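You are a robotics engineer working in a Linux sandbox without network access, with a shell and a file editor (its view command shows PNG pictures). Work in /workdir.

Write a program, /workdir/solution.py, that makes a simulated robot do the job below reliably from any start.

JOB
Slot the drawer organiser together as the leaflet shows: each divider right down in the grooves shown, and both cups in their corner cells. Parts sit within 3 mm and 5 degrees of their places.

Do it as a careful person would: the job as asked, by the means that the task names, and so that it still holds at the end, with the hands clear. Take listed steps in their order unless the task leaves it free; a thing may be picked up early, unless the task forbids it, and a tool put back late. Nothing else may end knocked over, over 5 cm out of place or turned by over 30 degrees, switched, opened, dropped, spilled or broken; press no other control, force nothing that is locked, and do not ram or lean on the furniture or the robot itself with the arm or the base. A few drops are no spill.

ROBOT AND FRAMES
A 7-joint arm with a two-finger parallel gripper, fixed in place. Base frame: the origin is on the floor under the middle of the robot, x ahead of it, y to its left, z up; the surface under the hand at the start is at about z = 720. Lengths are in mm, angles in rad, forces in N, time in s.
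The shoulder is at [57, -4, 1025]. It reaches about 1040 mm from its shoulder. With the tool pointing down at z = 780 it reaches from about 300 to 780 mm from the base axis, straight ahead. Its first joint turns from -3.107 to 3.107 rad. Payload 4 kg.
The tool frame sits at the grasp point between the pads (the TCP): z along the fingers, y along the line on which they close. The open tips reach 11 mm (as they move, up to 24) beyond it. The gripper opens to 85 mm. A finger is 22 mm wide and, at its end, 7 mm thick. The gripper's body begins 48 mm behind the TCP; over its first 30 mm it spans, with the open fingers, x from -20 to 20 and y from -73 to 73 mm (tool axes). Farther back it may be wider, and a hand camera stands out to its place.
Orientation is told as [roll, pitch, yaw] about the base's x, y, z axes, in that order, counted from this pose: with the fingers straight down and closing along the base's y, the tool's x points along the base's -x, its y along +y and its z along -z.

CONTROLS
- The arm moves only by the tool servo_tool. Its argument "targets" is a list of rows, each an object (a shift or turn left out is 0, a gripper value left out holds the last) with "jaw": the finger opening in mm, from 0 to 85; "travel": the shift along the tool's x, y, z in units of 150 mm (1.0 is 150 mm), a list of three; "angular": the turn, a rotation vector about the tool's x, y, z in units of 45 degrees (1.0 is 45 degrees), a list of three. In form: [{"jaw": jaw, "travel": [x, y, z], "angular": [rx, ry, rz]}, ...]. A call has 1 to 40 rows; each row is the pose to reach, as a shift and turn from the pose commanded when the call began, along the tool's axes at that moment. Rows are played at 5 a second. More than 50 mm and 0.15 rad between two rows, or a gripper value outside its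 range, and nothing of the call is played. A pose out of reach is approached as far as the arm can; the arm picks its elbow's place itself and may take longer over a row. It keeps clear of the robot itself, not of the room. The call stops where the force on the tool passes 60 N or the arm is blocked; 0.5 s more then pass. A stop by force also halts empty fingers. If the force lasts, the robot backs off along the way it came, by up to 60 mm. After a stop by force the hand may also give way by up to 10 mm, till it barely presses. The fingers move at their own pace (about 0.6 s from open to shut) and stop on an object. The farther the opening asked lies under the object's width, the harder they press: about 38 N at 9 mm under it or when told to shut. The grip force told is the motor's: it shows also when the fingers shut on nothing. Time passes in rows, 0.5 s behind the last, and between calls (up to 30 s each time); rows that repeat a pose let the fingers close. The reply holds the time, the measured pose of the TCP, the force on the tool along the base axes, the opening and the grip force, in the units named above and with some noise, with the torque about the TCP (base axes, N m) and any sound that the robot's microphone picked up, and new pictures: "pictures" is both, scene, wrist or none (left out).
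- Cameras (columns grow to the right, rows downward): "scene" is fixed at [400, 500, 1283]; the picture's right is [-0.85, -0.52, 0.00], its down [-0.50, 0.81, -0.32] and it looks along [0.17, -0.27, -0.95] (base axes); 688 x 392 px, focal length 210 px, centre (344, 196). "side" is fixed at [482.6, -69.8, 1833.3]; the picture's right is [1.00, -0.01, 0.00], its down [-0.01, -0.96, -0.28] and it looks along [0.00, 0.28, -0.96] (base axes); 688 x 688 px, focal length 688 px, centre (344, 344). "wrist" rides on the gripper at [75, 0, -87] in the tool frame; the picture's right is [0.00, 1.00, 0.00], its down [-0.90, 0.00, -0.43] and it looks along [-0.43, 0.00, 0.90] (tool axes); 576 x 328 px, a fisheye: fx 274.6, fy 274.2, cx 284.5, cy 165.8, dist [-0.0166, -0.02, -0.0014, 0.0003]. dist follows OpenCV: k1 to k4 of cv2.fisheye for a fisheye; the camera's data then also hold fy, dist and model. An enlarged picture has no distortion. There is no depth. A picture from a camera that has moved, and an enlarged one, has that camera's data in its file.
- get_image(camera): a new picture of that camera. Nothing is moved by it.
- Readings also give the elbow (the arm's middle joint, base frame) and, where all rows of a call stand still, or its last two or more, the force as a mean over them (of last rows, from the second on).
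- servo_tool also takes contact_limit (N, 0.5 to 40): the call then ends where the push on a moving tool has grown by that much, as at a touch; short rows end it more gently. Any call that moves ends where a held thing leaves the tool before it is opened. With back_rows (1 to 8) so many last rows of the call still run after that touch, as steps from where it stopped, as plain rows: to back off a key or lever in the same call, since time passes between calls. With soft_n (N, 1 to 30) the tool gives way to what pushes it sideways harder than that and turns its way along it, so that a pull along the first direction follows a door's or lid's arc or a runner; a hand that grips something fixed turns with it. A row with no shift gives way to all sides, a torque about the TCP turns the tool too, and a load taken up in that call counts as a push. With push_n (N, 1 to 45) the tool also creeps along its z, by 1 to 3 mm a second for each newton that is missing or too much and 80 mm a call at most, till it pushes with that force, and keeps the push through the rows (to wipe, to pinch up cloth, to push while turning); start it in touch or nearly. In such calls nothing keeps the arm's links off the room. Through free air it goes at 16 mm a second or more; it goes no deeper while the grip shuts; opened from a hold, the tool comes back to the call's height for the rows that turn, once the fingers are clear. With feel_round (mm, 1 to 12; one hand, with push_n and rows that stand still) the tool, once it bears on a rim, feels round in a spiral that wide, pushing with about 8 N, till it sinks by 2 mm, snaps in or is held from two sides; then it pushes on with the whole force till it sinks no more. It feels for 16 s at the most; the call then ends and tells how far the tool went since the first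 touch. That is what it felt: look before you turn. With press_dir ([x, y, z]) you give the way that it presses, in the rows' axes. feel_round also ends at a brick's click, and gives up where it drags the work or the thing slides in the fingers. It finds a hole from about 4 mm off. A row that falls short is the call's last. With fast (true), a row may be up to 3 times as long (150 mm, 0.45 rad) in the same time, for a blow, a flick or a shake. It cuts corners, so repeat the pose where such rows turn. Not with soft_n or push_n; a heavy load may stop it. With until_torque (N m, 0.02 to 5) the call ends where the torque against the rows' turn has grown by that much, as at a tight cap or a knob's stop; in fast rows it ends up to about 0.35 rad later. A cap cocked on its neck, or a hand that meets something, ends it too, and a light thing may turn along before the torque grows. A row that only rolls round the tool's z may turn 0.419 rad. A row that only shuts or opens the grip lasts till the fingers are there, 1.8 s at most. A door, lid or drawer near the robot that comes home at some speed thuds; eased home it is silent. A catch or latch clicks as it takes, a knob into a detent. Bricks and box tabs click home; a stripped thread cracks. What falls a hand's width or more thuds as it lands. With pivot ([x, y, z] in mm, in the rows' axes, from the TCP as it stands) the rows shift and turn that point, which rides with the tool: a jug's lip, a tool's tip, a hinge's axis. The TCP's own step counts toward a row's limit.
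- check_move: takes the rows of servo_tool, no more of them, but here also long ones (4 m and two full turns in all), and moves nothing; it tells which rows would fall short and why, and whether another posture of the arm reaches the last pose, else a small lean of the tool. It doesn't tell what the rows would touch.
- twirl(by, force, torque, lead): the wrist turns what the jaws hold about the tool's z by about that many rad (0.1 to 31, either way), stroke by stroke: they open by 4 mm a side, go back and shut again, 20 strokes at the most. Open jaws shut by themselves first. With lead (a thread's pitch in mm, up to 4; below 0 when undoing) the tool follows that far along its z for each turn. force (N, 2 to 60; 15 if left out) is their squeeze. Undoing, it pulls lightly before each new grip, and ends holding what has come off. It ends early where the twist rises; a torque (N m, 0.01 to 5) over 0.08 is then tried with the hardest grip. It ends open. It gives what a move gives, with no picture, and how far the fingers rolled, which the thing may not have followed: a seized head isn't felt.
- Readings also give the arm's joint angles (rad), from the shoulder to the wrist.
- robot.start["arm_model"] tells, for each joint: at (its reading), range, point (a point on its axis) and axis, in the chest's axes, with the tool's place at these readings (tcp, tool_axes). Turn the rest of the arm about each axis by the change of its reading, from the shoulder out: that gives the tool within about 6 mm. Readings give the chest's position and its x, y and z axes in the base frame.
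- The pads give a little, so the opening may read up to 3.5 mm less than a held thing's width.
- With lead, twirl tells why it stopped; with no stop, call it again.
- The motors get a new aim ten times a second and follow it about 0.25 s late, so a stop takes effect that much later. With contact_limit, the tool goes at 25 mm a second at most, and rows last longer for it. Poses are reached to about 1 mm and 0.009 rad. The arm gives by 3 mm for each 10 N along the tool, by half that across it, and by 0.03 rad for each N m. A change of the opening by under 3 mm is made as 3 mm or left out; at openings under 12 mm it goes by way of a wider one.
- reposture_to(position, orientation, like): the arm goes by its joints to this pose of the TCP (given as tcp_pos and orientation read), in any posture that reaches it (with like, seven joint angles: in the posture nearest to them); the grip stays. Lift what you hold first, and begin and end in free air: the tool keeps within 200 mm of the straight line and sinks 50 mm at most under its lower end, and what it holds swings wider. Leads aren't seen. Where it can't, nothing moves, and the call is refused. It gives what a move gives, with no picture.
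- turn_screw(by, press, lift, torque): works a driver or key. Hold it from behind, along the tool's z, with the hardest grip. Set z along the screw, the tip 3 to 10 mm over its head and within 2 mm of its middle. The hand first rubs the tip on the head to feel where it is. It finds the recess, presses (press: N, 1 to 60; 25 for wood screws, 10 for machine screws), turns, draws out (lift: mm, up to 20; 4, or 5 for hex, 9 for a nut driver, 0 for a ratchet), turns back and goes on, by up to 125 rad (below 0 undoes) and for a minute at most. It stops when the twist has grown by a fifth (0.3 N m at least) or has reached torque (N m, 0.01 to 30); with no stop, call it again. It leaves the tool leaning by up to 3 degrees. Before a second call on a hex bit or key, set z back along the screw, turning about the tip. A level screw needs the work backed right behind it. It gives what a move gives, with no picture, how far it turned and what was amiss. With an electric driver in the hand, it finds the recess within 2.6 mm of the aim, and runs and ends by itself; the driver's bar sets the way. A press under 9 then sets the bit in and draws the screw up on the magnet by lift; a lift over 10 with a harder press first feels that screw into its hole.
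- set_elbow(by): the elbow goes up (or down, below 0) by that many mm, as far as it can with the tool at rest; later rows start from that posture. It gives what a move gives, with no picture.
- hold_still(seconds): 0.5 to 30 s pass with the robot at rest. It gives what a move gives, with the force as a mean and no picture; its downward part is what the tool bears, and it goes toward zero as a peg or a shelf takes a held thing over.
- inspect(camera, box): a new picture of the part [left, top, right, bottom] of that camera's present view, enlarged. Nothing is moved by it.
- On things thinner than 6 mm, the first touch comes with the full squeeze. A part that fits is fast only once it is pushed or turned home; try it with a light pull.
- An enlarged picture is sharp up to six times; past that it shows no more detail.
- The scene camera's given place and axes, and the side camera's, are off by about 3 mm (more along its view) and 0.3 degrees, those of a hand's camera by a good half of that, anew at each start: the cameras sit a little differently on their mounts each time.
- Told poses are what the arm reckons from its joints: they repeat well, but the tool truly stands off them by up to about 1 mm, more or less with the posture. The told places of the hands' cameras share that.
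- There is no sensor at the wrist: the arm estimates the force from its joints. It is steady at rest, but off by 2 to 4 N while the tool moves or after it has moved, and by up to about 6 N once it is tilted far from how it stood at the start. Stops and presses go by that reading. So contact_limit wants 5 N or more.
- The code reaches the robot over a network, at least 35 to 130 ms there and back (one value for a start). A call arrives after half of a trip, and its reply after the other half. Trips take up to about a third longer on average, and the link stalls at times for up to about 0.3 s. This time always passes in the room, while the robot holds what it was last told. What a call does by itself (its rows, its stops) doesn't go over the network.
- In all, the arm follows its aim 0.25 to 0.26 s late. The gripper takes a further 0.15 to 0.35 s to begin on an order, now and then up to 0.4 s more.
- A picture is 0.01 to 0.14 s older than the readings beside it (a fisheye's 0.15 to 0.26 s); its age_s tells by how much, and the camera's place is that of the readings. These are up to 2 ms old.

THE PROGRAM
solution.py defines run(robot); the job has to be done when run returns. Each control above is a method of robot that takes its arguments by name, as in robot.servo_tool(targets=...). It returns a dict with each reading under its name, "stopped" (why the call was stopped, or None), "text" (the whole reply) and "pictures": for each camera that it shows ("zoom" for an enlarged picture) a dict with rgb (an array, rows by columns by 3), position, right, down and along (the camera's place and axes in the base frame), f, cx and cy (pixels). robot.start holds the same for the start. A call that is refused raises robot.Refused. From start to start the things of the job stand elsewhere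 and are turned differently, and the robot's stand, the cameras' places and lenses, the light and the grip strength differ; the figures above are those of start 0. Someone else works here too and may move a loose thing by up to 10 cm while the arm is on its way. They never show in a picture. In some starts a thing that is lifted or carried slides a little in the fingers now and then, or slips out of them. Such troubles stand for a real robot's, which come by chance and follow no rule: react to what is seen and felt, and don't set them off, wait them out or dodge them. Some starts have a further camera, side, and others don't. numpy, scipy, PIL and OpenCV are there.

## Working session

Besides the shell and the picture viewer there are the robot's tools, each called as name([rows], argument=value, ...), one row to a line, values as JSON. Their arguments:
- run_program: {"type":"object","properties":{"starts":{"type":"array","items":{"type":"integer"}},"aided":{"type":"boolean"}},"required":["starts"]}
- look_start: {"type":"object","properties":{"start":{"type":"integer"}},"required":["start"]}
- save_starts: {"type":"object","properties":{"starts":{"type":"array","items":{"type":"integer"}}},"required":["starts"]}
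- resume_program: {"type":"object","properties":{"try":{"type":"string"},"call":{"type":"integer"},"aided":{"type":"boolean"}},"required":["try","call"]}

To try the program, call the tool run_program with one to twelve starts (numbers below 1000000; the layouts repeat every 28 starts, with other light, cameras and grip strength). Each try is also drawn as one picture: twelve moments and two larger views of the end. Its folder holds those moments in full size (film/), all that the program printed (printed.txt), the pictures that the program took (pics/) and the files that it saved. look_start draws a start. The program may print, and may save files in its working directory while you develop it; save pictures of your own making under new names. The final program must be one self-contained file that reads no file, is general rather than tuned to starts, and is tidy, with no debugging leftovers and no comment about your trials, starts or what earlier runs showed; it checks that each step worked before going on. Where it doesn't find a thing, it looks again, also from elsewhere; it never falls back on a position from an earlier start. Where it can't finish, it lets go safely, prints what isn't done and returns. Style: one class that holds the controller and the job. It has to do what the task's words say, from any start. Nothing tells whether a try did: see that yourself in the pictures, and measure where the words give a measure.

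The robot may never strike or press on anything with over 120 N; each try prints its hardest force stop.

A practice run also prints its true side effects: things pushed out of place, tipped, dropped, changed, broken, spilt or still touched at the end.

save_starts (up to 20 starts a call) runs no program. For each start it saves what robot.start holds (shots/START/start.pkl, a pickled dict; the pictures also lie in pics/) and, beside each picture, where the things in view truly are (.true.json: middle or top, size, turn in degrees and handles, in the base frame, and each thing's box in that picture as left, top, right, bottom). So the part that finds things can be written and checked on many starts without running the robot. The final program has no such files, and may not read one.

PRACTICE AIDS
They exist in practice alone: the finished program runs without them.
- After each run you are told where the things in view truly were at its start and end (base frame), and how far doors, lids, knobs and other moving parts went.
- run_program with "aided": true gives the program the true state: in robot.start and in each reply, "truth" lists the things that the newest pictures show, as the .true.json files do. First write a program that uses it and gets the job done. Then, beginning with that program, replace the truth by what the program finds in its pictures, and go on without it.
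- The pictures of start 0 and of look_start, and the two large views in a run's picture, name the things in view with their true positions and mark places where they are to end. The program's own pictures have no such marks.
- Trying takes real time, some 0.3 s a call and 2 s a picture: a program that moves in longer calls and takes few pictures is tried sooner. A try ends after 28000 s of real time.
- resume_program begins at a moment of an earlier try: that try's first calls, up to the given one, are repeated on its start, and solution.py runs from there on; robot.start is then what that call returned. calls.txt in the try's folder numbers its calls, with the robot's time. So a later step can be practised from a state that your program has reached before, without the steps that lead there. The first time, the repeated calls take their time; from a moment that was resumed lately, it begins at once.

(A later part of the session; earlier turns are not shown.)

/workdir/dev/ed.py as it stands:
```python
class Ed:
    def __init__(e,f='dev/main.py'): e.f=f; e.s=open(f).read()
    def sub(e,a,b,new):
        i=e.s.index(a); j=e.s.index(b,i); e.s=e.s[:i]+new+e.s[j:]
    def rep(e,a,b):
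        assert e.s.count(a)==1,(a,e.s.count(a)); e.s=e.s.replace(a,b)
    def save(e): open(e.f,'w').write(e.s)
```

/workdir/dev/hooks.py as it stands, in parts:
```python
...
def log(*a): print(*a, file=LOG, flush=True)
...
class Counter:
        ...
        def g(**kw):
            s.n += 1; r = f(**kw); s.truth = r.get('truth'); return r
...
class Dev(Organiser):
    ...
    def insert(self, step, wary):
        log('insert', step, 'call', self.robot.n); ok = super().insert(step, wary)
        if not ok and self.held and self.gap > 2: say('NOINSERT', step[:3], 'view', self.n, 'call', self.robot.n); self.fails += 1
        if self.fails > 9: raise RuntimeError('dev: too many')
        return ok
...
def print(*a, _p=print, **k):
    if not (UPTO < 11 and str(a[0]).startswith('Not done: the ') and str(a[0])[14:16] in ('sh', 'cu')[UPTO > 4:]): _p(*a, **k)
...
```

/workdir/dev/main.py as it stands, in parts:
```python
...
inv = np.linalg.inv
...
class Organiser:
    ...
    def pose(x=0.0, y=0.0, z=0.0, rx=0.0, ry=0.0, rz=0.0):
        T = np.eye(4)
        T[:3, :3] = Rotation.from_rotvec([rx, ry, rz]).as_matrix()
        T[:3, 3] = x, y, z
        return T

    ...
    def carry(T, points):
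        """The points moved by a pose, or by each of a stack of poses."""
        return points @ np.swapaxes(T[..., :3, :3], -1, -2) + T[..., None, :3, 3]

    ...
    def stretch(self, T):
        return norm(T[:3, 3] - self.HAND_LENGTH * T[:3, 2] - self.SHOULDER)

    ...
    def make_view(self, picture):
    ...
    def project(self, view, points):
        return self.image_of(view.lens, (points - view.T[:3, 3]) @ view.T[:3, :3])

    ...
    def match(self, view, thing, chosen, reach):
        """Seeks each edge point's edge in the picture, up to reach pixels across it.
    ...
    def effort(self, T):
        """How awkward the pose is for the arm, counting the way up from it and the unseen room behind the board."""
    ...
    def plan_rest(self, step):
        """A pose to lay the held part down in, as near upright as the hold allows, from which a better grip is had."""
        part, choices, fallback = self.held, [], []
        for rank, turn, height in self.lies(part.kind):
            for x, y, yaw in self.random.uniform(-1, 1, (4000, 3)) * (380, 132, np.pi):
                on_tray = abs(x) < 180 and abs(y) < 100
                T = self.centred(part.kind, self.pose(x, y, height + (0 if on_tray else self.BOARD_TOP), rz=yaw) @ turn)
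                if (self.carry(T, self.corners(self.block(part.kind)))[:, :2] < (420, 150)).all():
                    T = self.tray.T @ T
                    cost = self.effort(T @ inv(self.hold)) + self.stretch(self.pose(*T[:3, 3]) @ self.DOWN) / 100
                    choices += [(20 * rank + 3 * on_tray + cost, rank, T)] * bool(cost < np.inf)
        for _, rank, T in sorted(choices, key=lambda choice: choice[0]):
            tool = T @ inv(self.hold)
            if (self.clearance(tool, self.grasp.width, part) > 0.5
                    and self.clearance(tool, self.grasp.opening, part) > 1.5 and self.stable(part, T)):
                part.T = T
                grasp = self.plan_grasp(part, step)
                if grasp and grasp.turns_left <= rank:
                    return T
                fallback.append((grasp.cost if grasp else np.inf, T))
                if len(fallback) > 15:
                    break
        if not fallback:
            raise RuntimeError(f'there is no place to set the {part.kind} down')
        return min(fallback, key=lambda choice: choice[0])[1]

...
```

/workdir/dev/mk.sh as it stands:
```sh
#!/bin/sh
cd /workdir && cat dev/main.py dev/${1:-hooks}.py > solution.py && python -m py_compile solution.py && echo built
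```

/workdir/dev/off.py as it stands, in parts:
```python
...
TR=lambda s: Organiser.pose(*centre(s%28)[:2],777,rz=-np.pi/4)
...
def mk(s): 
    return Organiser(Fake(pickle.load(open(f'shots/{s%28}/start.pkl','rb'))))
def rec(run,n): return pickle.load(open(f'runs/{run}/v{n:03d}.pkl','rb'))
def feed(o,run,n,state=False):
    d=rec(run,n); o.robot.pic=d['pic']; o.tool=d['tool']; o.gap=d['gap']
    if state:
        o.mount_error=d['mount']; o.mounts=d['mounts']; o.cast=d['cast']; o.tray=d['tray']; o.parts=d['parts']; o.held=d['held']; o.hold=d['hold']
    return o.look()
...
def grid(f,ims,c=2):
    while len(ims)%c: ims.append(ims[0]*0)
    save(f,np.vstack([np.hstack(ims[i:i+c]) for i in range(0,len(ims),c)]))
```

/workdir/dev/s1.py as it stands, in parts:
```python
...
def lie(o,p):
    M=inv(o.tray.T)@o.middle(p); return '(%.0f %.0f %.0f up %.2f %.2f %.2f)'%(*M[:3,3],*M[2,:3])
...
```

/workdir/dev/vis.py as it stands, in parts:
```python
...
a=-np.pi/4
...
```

View /tmp/a.png

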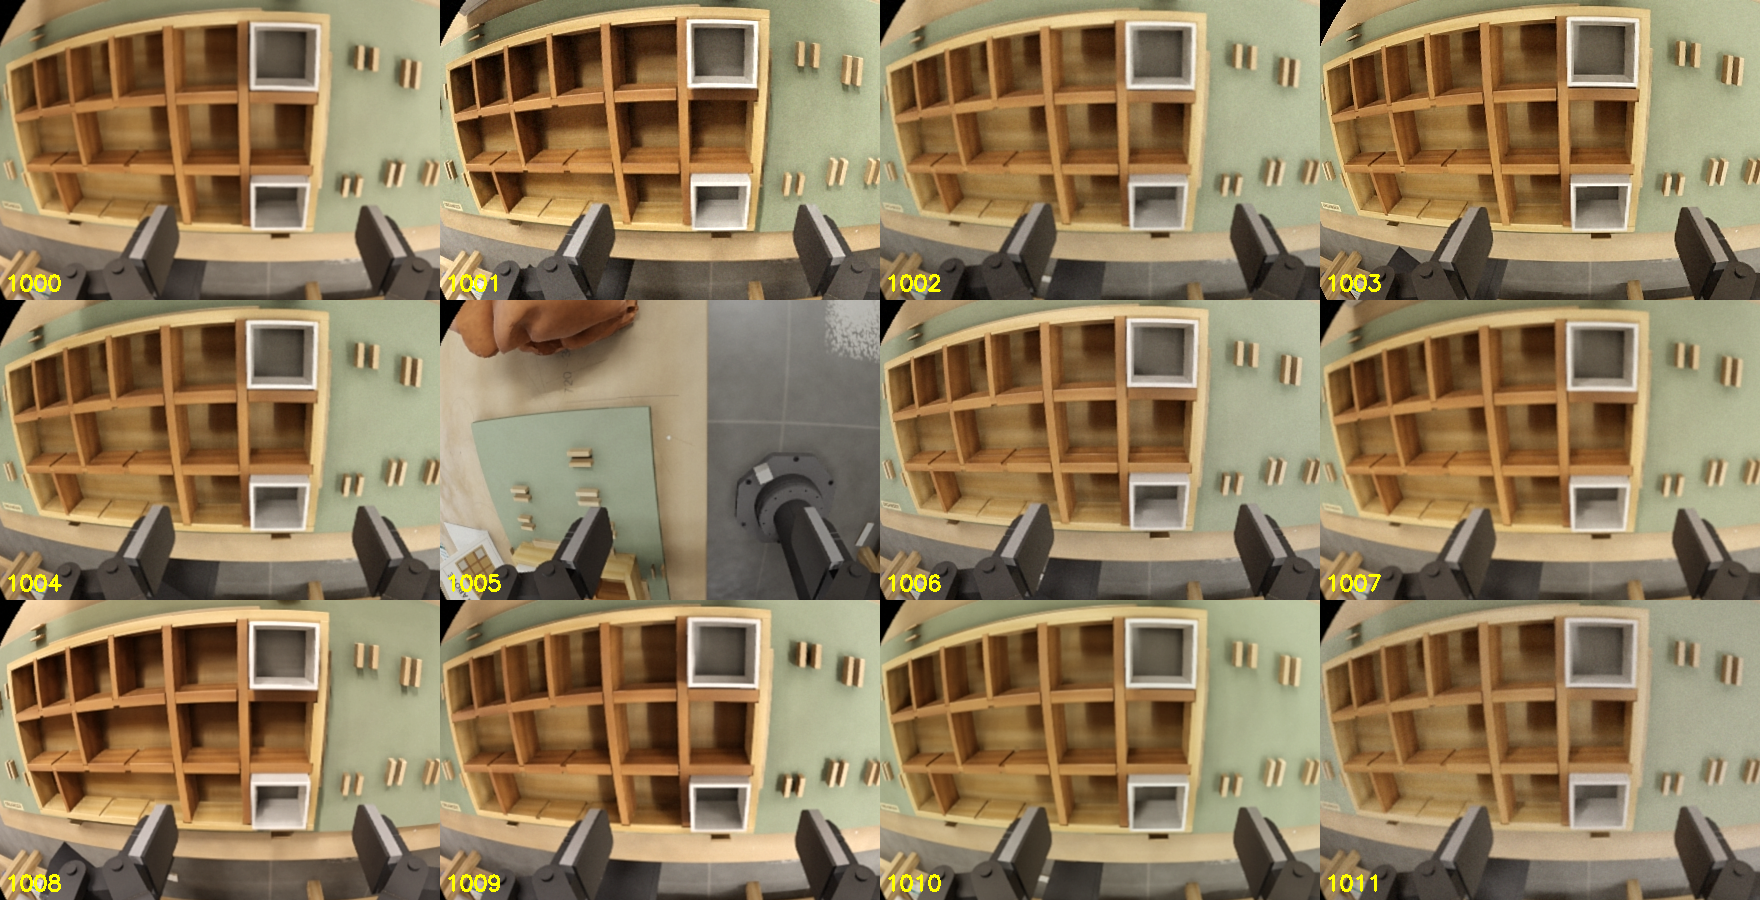

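```bash
cd /workdir; grep -h "^setdown" runs/02[3-7]*/log.txt | awk '{print $2,$3,$4,$5,$7,$8,$9}' | sort | column -c 200; sed -n 1,60p dev/off.py; cat dev/s1.py | head -50
```

```text
import sys,time,pickle,glob; sys.path.insert(0,'dev')
from main import *
from col import centre
from vis import save
np.set_printoptions(suppress=True, linewidth=200, precision=2)
TR=lambda s: Organiser.pose(*centre(s%28)[:2],777,rz=-np.pi/4)
class Fake:
    def __init__(s,start): s.start=start
    def get_image(s,camera): return {'pictures':{'wrist':s.pic}}
def mk(s): 
    return Organiser(Fake(pickle.load(open(f'shots/{s%28}/start.pkl','rb'))))
def rec(run,n): return pickle.load(open(f'runs/{run}/v{n:03d}.pkl','rb'))
def feed(o,run,n,state=False):
    d=rec(run,n); o.robot.pic=d['pic']; o.tool=d['tool']; o.gap=d['gap']
    if state:
        o.mount_error=d['mount']; o.mounts=d['mounts']; o.cast=d['cast']; o.tray=d['tray']; o.parts=d['parts']; o.held=d['held']; o.hold=d['hold']
    return o.look()
def rel(o,T):
    t = o.twist(inv(o.tray.T) @ T); return '[%.1f %.1f %.1f | %.1f %.1f %.2f]' % (*t[:3], *np.degrees(t[3:]))
def draw(o,view,things,k=1.5,box=None):
    im=np.asarray(view.lens['rgb']).copy(); im[view.usable==0]=im[view.usable==0]//4*3+np.uint8([0,0,40])
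    im=cv2.resize(im,None,fx=k,fy=k,interpolation=cv2.INTER_CUBIC)
    for t in things:
        ch=o.in_sight(view,t); q=(o.project(view,o.carry(t.T,o.models[t.kind].edges.point[ch]))+.5)*k-.5
        for x,y in np.rint(q).astype(int):
            if k>=3: cv2.circle(im,(int(x),int(y)),1,(0,255,255),-1)
            else: im[y,x]=(0,255,255)
    if box: im=im[int(box[1]*k):int(box[3]*k),int(box[0]*k):int(box[2]*k)]
    return im
def grid(f,ims,c=2):
    while len(ims)%c: ims.append(ims[0]*0)
    save(f,np.vstack([np.hstack(ims[i:i+c]) for i in range(0,len(ims),c)]))
from off import *
NAME={'long':'long divider','cross':'cross divider','short':'short divider','cup':'square cup'}
CASES=[('018_start162','long',9),('018_start162','short',53),('018_start162','short',69),('018_start162','cup',83),('018_start163','long',15),('018_start163','short',59),('018_start163','short',63),('018_start163','short',67),('018_start164','long',15),('018_start165','cross',21),('018_start165','short',43),('018_start165','short',59),('018_start166','cross',35),('018_start166','short',77),('018_start166','cup',89),('018_start167','long',15),('018_start167','short',37),('018_start167','short',48),('018_start167','short',83),('018_start167','short',87),('018_start167','short',91),('018_start167','cup',110)]
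def case(run,kind,n,count=3):
    o=mk(int(run.split('start')[1])); vs=[]; tr=[]
    for k in range(n,n+count):
        v=feed(o,run,k,True); o.fit([v],[],[o.tray],view_sigma=(0.5,0.5,0.5,.001,.001,.001)); vs.append(v)
        tr+=[np.array(t['centre']) for t in rec(run,k)['truth'] or [] if t['name']==NAME[kind]]
    o.board=Record(kind='board',T=o.tray.T@o.pose(z=-45))
    near=np.mean([(inv(o.tray.T)@v.tool)[:2,3] for v in vs[-3:]],0)
    tr=[c for c in tr if all(norm(c-o.middle(p)[:3,3])>8 for p in o.parts)]
    return o,vs,near,(inv(o.tray.T)@np.r_[tr[-1],1])[:3] if tr else np.full(3,np.nan)
def lie(o,p):
    M=inv(o.tray.T)@o.middle(p); return '(%.0f %.0f %.0f up %.2f %.2f %.2f)'%(*M[:3,3],*M[2,:3])
if __name__=='__main__':
  for run,kind,n in CASES[int(sys.argv[1])::2]:
    o,vs,near,tr=case(run,kind,n); t=time.time()
    p=o.seek(kind,vs,near,True)
    print(run[-3:],kind,n,'off %.0f'%norm(tr[:2]-near),'true',tr.round(),p and '%s q%.2f/%d err %.0f'%(lie(o,p),p.quality,p.seen,norm((inv(o.tray.T)@o.middle(p))[:3,3]-tr)),'%.0fs'%(time.time()-t),flush=True)bash: column: command not found
```

```bash
cd /workdir; grep -h "^setdown" runs/02[3-7]*/log.txt | awk '{printf "%s %s %s %s %s; ", $2,$3,$4,$5,$9}' | tr ';' '\n' | sort | tr '\n' ';'; echo; grep -l "^setdown cup" runs/02[34]*/log.txt | tr '\n' ' '; python - <<'E'
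import sys; sys.path.insert(0,'dev')
from off import *
ims=[]
for s in (0,6,13,20):
    o=mk(s); p=o.robot.start['pictures']
    v=o.make_view(p['side'] if 'side' in p else p['scene']); im=np.asarray(v.lens['rgb']).copy()
    T=TR(s)
    for x in range(-600,601,100):
        for y in range(-300,401,100):
            q=o.project(v,o.carry(T,np.array([[x,y,-57.]])))[0]
            cv2.circle(im,(int(q[0]),int(q[1])),2,(255,0,0) if x and y else (0,0,255),-1)
    print(s,'side' in p, (inv(T)@[0,0,0,1]).round())
    ims.append(cv2.copyMakeBorder(im,0,688-im.shape[0],0,0,0)[:460])
grid('/tmp/a.png',ims,2)
E
```

```text
 ; cross (-117 -50 20 1.00); cross (-121 -87 20 1.00); cross (-22 -53 20 1.00); cross (-340 -86 -41 0.00); cross (-340 -98 -41 0.00); cup (-236 -119 -18 1.00); cup (-236 -119 -18 1.00); cup (-236 -119 -18 1.00); cup (-236 -119 -18 1.00); cup (-241 -117 -18 1.00); cup (-262 -117 -18 1.00); cup (-264 -120 -18 1.00); cup (-264 -120 -18 1.00); cup (-267 -116 -18 1.00); cup (-275 -120 -18 1.00); cup (-275 -120 -18 1.00); cup (-286 -115 -18 1.00); cup (-293 -107 -18 1.00); cup (-293 -110 -18 1.00); cup (-300 -114 -18 1.00); cup (-305 -107 -18 1.00); cup (-305 -114 -18 1.00); cup (-307 -118 -18 1.00); cup (-308 -116 -18 1.00); cup (-310 -118 -18 1.00); cup (-311 -117 -19 0.00); cup (-319 -104 -18 1.00); cup (-321 -99 -18 1.00); cup (-323 -116 -18 1.00); cup (-329 -115 -19 0.00); cup (-330 -115 -18 1.00); cup (-358 -95 -18 1.00); cup (104 -40 27 1.00); cup (218 -118 -18 1.00); cup (277 -116 -18 1.00); long (-311 -87 -25 1.00); long (-316 -87 -25 1.00); long (-322 -90 -25 1.00); long (-323 -64 -25 1.00); long (-326 -92 -25 1.00); long (-338 -30 -40 0.00); long (-97 -42 5 0.00); short (-197 -121 -25 1.00); short (-197 -125 -25 1.00); short (-215 -128 -25 1.00); short (-237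 -128 -25 1.00); short (-239 -126 -25 -1.00); short (-241 -126 -25 1.00); short (-243 -126 -25 1.00); short (-245 -128 -25 1.00); short (-245 -130 -25 1.00); short (-248 -115 -42 0.00); short (-255 -131 -25 1.00); short (-263 -122 -25 -1.00); short (-264 -128 -25 1.00); short (-274 -122 -42 0.00); short (-281 -121 -42 0.00); short (-284 -116 -25 -1.00); short (-285 -119 -42 0.00); short (-332 -123 -25 1.00); short (-363 -121 -42 0.00);cup (-291 -118 -18 1.00);
runs/023_start146/log.txt runs/023_start147/log.txt runs/023_start155/log.txt runs/023_start157/log.txt runs/023_start158/log.txt runs/023_start166/log.txt runs/023_start174/log.txt runs/023_start175/log.txt runs/023_start176/log.txt runs/024_start179/log.txt runs/024_start180/log.txt runs/024_start182/log.txt runs/024_start183/log.txt runs/024_start184/log.txt runs/024_start185/log.txt runs/024_start186/log.txt runs/024_start187/log.txt runs/024_start189/log.txt 0 True [-240. -515. -777.    1.]
6 True [-240. -565. -777.    1.]
13 True [ -90. -515. -777.    1.]
20 True [-140. -565. -777.    1.]
```

View /tmp/a.png

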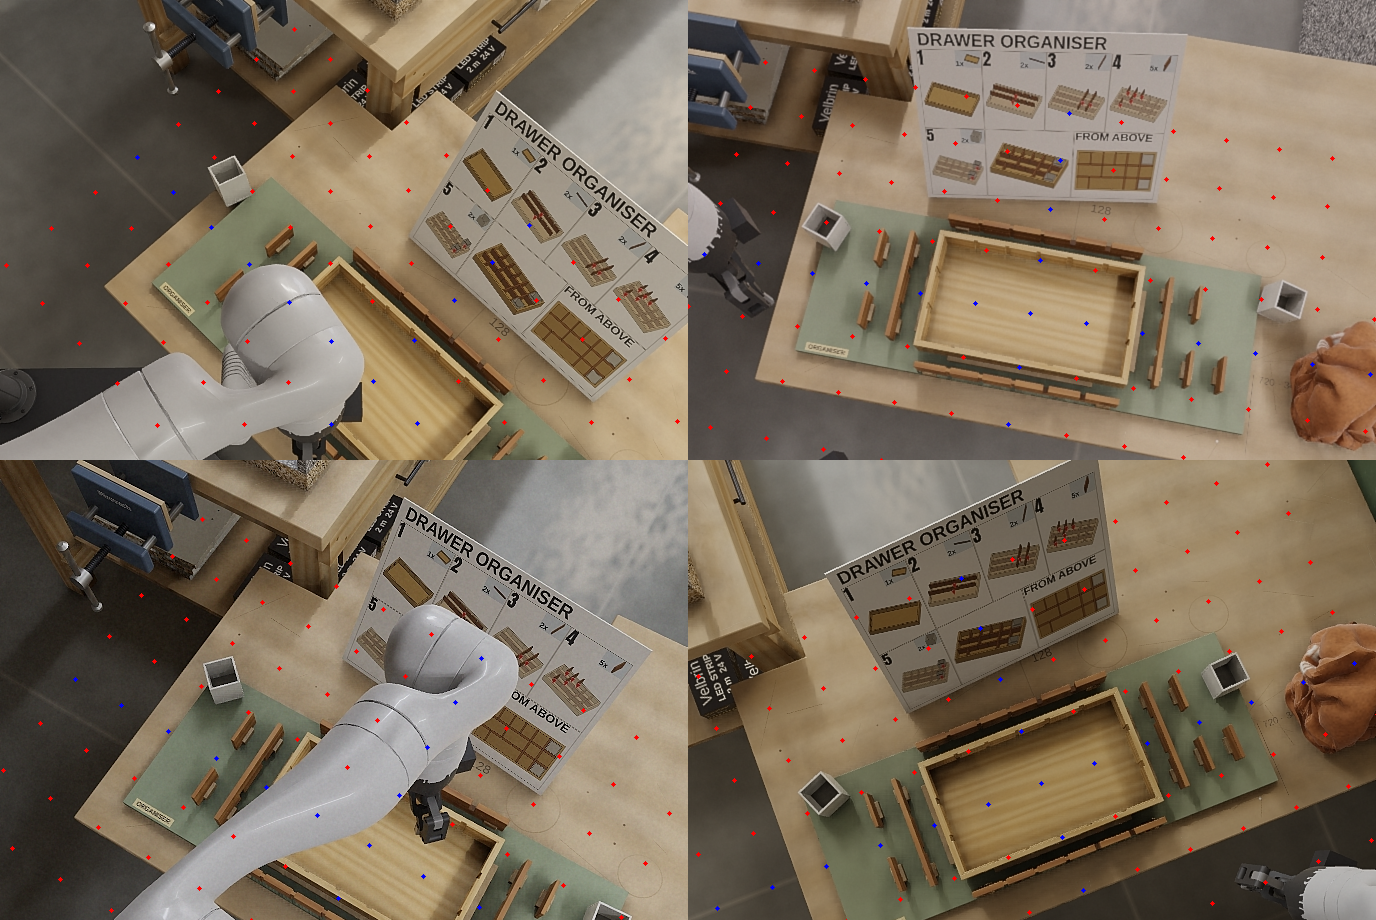

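```bash
cd /workdir; export OMP_NUM_THREADS=1 OPENBLAS_NUM_THREADS=1
python - <<'E'
import sys; sys.path.insert(0,'dev')
from ed import Ed
e=Ed('dev/main.py')
e.rep('''        """A pose to lay the held part down in, as near upright as the hold allows, from which a better grip is had."""
''','''        """A pose to lay the held part down in, as near upright as the hold allows, from which a better grip is had.

        The board's near side and its -x end are close to the bench's edges, so places there cost more."""
''')
e.rep('''                    cost = self.effort(T @ inv(self.hold)) + self.stretch(self.pose(*T[:3, 3]) @ self.DOWN) / 100
                    choices += [(20 * rank + 3 * on_tray + cost, rank, T)] * bool(cost < np.inf)
''','''                    cost = self.effort(T @ inv(self.hold)) + self.stretch(self.pose(*T[:3, 3]) @ self.DOWN) / 100
                    cost += 20 * rank + 3 * on_tray + (max(-y - 20, 0) + max(-x - 320, 0)) / 12
                    choices += [(cost, rank, T)] * bool(cost < np.inf)
''')
e.save()
E
cat > dev/q5.py <<'E'
from off import *
from s1 import lie
import re
cases=[]
for f in sorted(glob.glob('runs/02[4-7]*/log.txt')+glob.glob('runs/032*/log.txt')):
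    n=None; step=None
    for l in open(f):
        m=re.match(r'  view (\d+)',l)
        if m: n=int(m[1])
        m=re.match(r"(pick|insert) (\(.*\))",l)
        if m: step=eval(m[2])
        if l.startswith('setdown'): cases.append((f.split('/')[1],n,step,l.split('call')[0].strip()))
for run,n,step,was in cases[int(sys.argv[1])::2]:
    o=mk(int(run.split('start')[1])); d=rec(run,n)
    if not d['held']: continue
    feed(o,run,n,True); o.board=Record(kind='board',T=o.tray.T@o.pose(z=-45))
    k=o.held.kind; ax=np.abs(o.hold[1,:3]).argmax()
    w,play=(o.SPAN[k][1:] if ax==0 and k!='cup' else (o.SIZE[k][ax],8))
    o.grasp=Record(width=w,opening=w+play); t=time.time()
    calls=[]; pg=o.plan_grasp; o.plan_grasp=lambda p,s:(calls.append(pg(p,s)),calls[-1])[1]
    o.held.T=o.plan_rest(step); g=calls[-1]
    print(run[-3:],n,was[8:],'->',lie(o,o.held),'plans',len(calls),g and 'cost %.1f left %d'%(g.cost,g.turns_left),'%.0fs'%(time.time()-t),flush=True)
E
(timeout 560 python dev/q5.py 0 > /tmp/q0.txt 2>&1 &  timeout 560 python dev/q5.py 1 > /tmp/q1.txt 2>&1; wait); cat /tmp/q0.txt /tmp/q1.txt | sed 's/ up / /g; s/-0\.00/0/g; s/0\.00/0/g; s/1\.00/1/g' | sort -k3,3 -k1,1
```

```text
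196 48 cross (-340 -86 -41 0 -1 0) -> (-325 12 -41 0 -1 0) plans 1 cost 12.1 left 1 4s
196 50 cross (-117 -50 20 0 0 1) -> (-104 -13 20 0 0 1) plans 1 cost 0.1 left 0 2s
198 39 cross (-22 -53 20 0 0 1) -> (-127 -19 20 0 0 1) plans 1 cost 0.0 left 0 2s
204 44 cross (-121 -87 20 0 0 1) -> (-127 -19 20 0 0 1) plans 1 cost 0.0 left 0 2s
179 72 cup (-241 -117 -18 0 0 1) -> (-318 -11 -18 0 0 1) plans 1 cost 0.1 left 0 3s
180 68 cup (-264 -120 -18 0 0 1) -> (-250 -1 -18 0 0 1) plans 1 cost 0.2 left 0 3s
182 70 cup (-262 -117 -18 0 0 1) -> (-240 -14 -18 0 0 1) plans 1 cost 0.8 left 0 3s
182 83 cup (-267 -116 -18 0 0 1) -> (-240 -14 -18 0 0 1) plans 1 cost 0.1 left 0 3s
183 86 cup (-321 -99 -18 0 0 1) -> (-245 -5 -18 0 0 1) plans 1 cost 0.2 left 0 3s
184 75 cup (277 -116 -18 0 0 1) -> (-244 4 -18 0 0 1) plans 1 cost 0.1 left 0 3s
185 68 cup (-236 -119 -18 0 0 1) -> (-250 -1 -18 0 0 1) plans 1 cost 0.1 left 0 3s
186 67 cup (-236 -119 -18 0 0 1) -> (-235 -10 -18 0 0 1) plans 1 cost 0.1 left 0 3s
187 81 cup (-307 -118 -18 0 0 1) -> (-235 -10 -18 0 0 1) plans 1 cost 0.1 left 0 3s
189 70 cup (-300 -114 -18 0 0 1) -> (-237 11 -18 0 0 1) plans 1 cost 0.5 left 0 3s
189 76 cup (-358 -95 -18 0 0 1) -> (-244 2 -18 0 0 1) plans 1 cost 0.1 left 0 3s
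190 81 cup (-319 -104 -18 0 0 1) -> (-322 -12 -18 0 0 1) plans 1 cost 0.1 left 0 3s
191 90 cup (-286 -115 -18 0 0 1) -> (-235 -10 -18 0 0 1) plans 1 cost 0.1 left 0 3s
192 107 cup (-311 -117 -19 0 1 0) -> (-242 6 -19 0 1 0) plans 1 cost 10.4 left 1 3s
192 110 cup (-329 -115 -19 1 0 0) -> (-288 2 -19 1 0 0) plans 1 cost 9.8 left 1 3s
192 112 cup (-330 -115 -18 0 0 1) -> (-241 2 -18 0 0 1) plans 1 cost 0.2 left 0 3s
192 94 cup (104 -40 27 0 0 1) -> (141 2 27 0 0 1) plans 1 cost 0.1 left 0 4s
195 70 cup (-310 -118 -18 0 0 1) -> (-250 -1 -18 0 0 1) plans 1 cost 0.1 left 0 3s
198 16 long (-338 -30 -40 0 1 0) -> (-78 -13 5 0 1 0) plans 1 cost 12.8 left 1 4s
198 18 long (-323 -64 -25 0 0 1) -> (39 -21 20 0 0 1) plans 1 cost 0.5 left 0 2s
199 22 long (-326 -92 -25 0 0 1) -> (-118 -16 20 0 0 1) plans 1 cost 0.8 left 0 4s
201 16 long (-97 -42 5 0 1 0) -> (-78 -13 5 0 1 0) plans 1 cost 12.8 left 1 4s
201 18 long (-322 -90 -25 0 0 1) -> (-51 -18 20 0 0 1) plans 1 cost 0.6 left 0 2s
203 16 long (-316 -87 -25 0 0 1) -> (-319 -38 -25 0 0 1) plans 1 cost 0.6 left 0 4s
204 29 long (-311 -87 -25 0 0 1) -> (-118 -16 20 0 0 1) plans 1 cost 0.8 left 0 4s
211 15 long (0 162 -37 0 0 1) -> (-321 -47 -25 0 0 1) plans 1 cost 0.4 left 0 4s
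211 23 long (-316 -109 -25 0 0 1) -> (-149 -19 20 0 0 1) plans 1 cost 0.7 left 0 2s
216 15 long (-0 162 -37 0 0 1) -> (-344 -26 -25 0 0 1) plans 1 cost 0.4 left 0 5s
216 23 long (-343 -70 -25 0 0 1) -> (-51 -18 20 0 0 1) plans 1 cost 0.7 left 0 2s
217 15 long (-0 162 -37 0 0 1) -> (-344 -26 -25 0 0 1) plans 1 cost 0.4 left 0 5s
217 23 long (-325 -75 -25 0 0 1) -> (-118 -16 20 0 0 1) plans 1 cost 0.9 left 0 2s
178 63 short (-285 -119 -42 0 -1 0) -> (-313 -16 -42 0 -1 0) plans 1 cost 14.7 left 1 3s
178 65 short (-197 -121 -25 0 0 1) -> (-261 -9 -25 0 0 1) plans 1 cost 0.1 left 0 2s
193 51 short (-245 -130 -25 0 0 1) -> (-250 -1 -25 0 0 1) plans 1 cost 0.1 left 0 2s
206 66 short (-263 -122 -25 0 0 -1) -> (-294 -20 -25 0 0 -1) plans 1 cost 0.3 left 0 2s
207 47 short (-284 -116 -25 0 0 -1) -> (-307 -12 -25 0 0 -1) plans 1 cost 0.8 left 0 2s
207 79 short (-264 -128 -25 0 0 1) -> (-235 -10 -25 0 0 1) plans 1 cost 0.6 left 0 2s
208 77 short (-363 -121 -42 0 -1 0) -> (-312 8 -42 0 -1 0) plans 3 cost 14.9 left 1 5s
208 79 short (-245 -128 -25 0 0 1) -> (-212 -3 -25 0 0 1) plans 1 cost 0.1 left 0 2s
210 47 short (-239 -126 -25 0 0 -1) -> (-253 -18 -25 0 0 -1) plans 1 cost 0.9 left 0 2s
213 76 short (-248 -115 -42 0 1 0) -> (338 1 -42 0 1 0) plans 3 cost 13.9 left 1 5s
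213 78 short (-197 -125 -25 0 0 1) -> (-250 -1 -25 0 0 1) plans 1 cost 0.1 left 0 2s
214 64 short (-215 -128 -25 0 0 1) -> (-261 -9 -25 0 0 1) plans 1 cost 0.7 left 0 2s
214 92 short (-274 -122 -42 0 1 0) -> (-247 -4 -42 0 1 0) plans 1 cost 13.0 left 1 3s
214 94 short (-255 -131 -25 0 0 1) -> (-308 13 -25 0 0 1) plans 1 cost 0.1 left 0 2s
215 100 short (-281 -121 -42 0 -1 0) -> (-258 -8 -42 0 -1 0) plans 2 cost 14.5 left 1 3s
215 102 short (-243 -126 -25 0 0 1) -> (-308 13 -25 0 0 1) plans 1 cost 0.1 left 0 2s
215 59 short (-241 -126 -25 0 0 1) -> (-240 -14 -25 0 0 1) plans 1 cost 0.1 left 0 2s
215 67 short (-332 -123 -25 0 0 1) -> (-244 2 -25 0 0 1) plans 1 cost 0.1 left 0 2s
```

```bash
cd /workdir; cp dev/main.py dev/main_v11.py; sed -i 's/^UPTO = .*/UPTO = 11/; s/^DROPS = .*/DROPS = ((0, 4), (4, 9), (9, 11))/' dev/hooks.py; sh dev/mk.sh
```

```text
built
```

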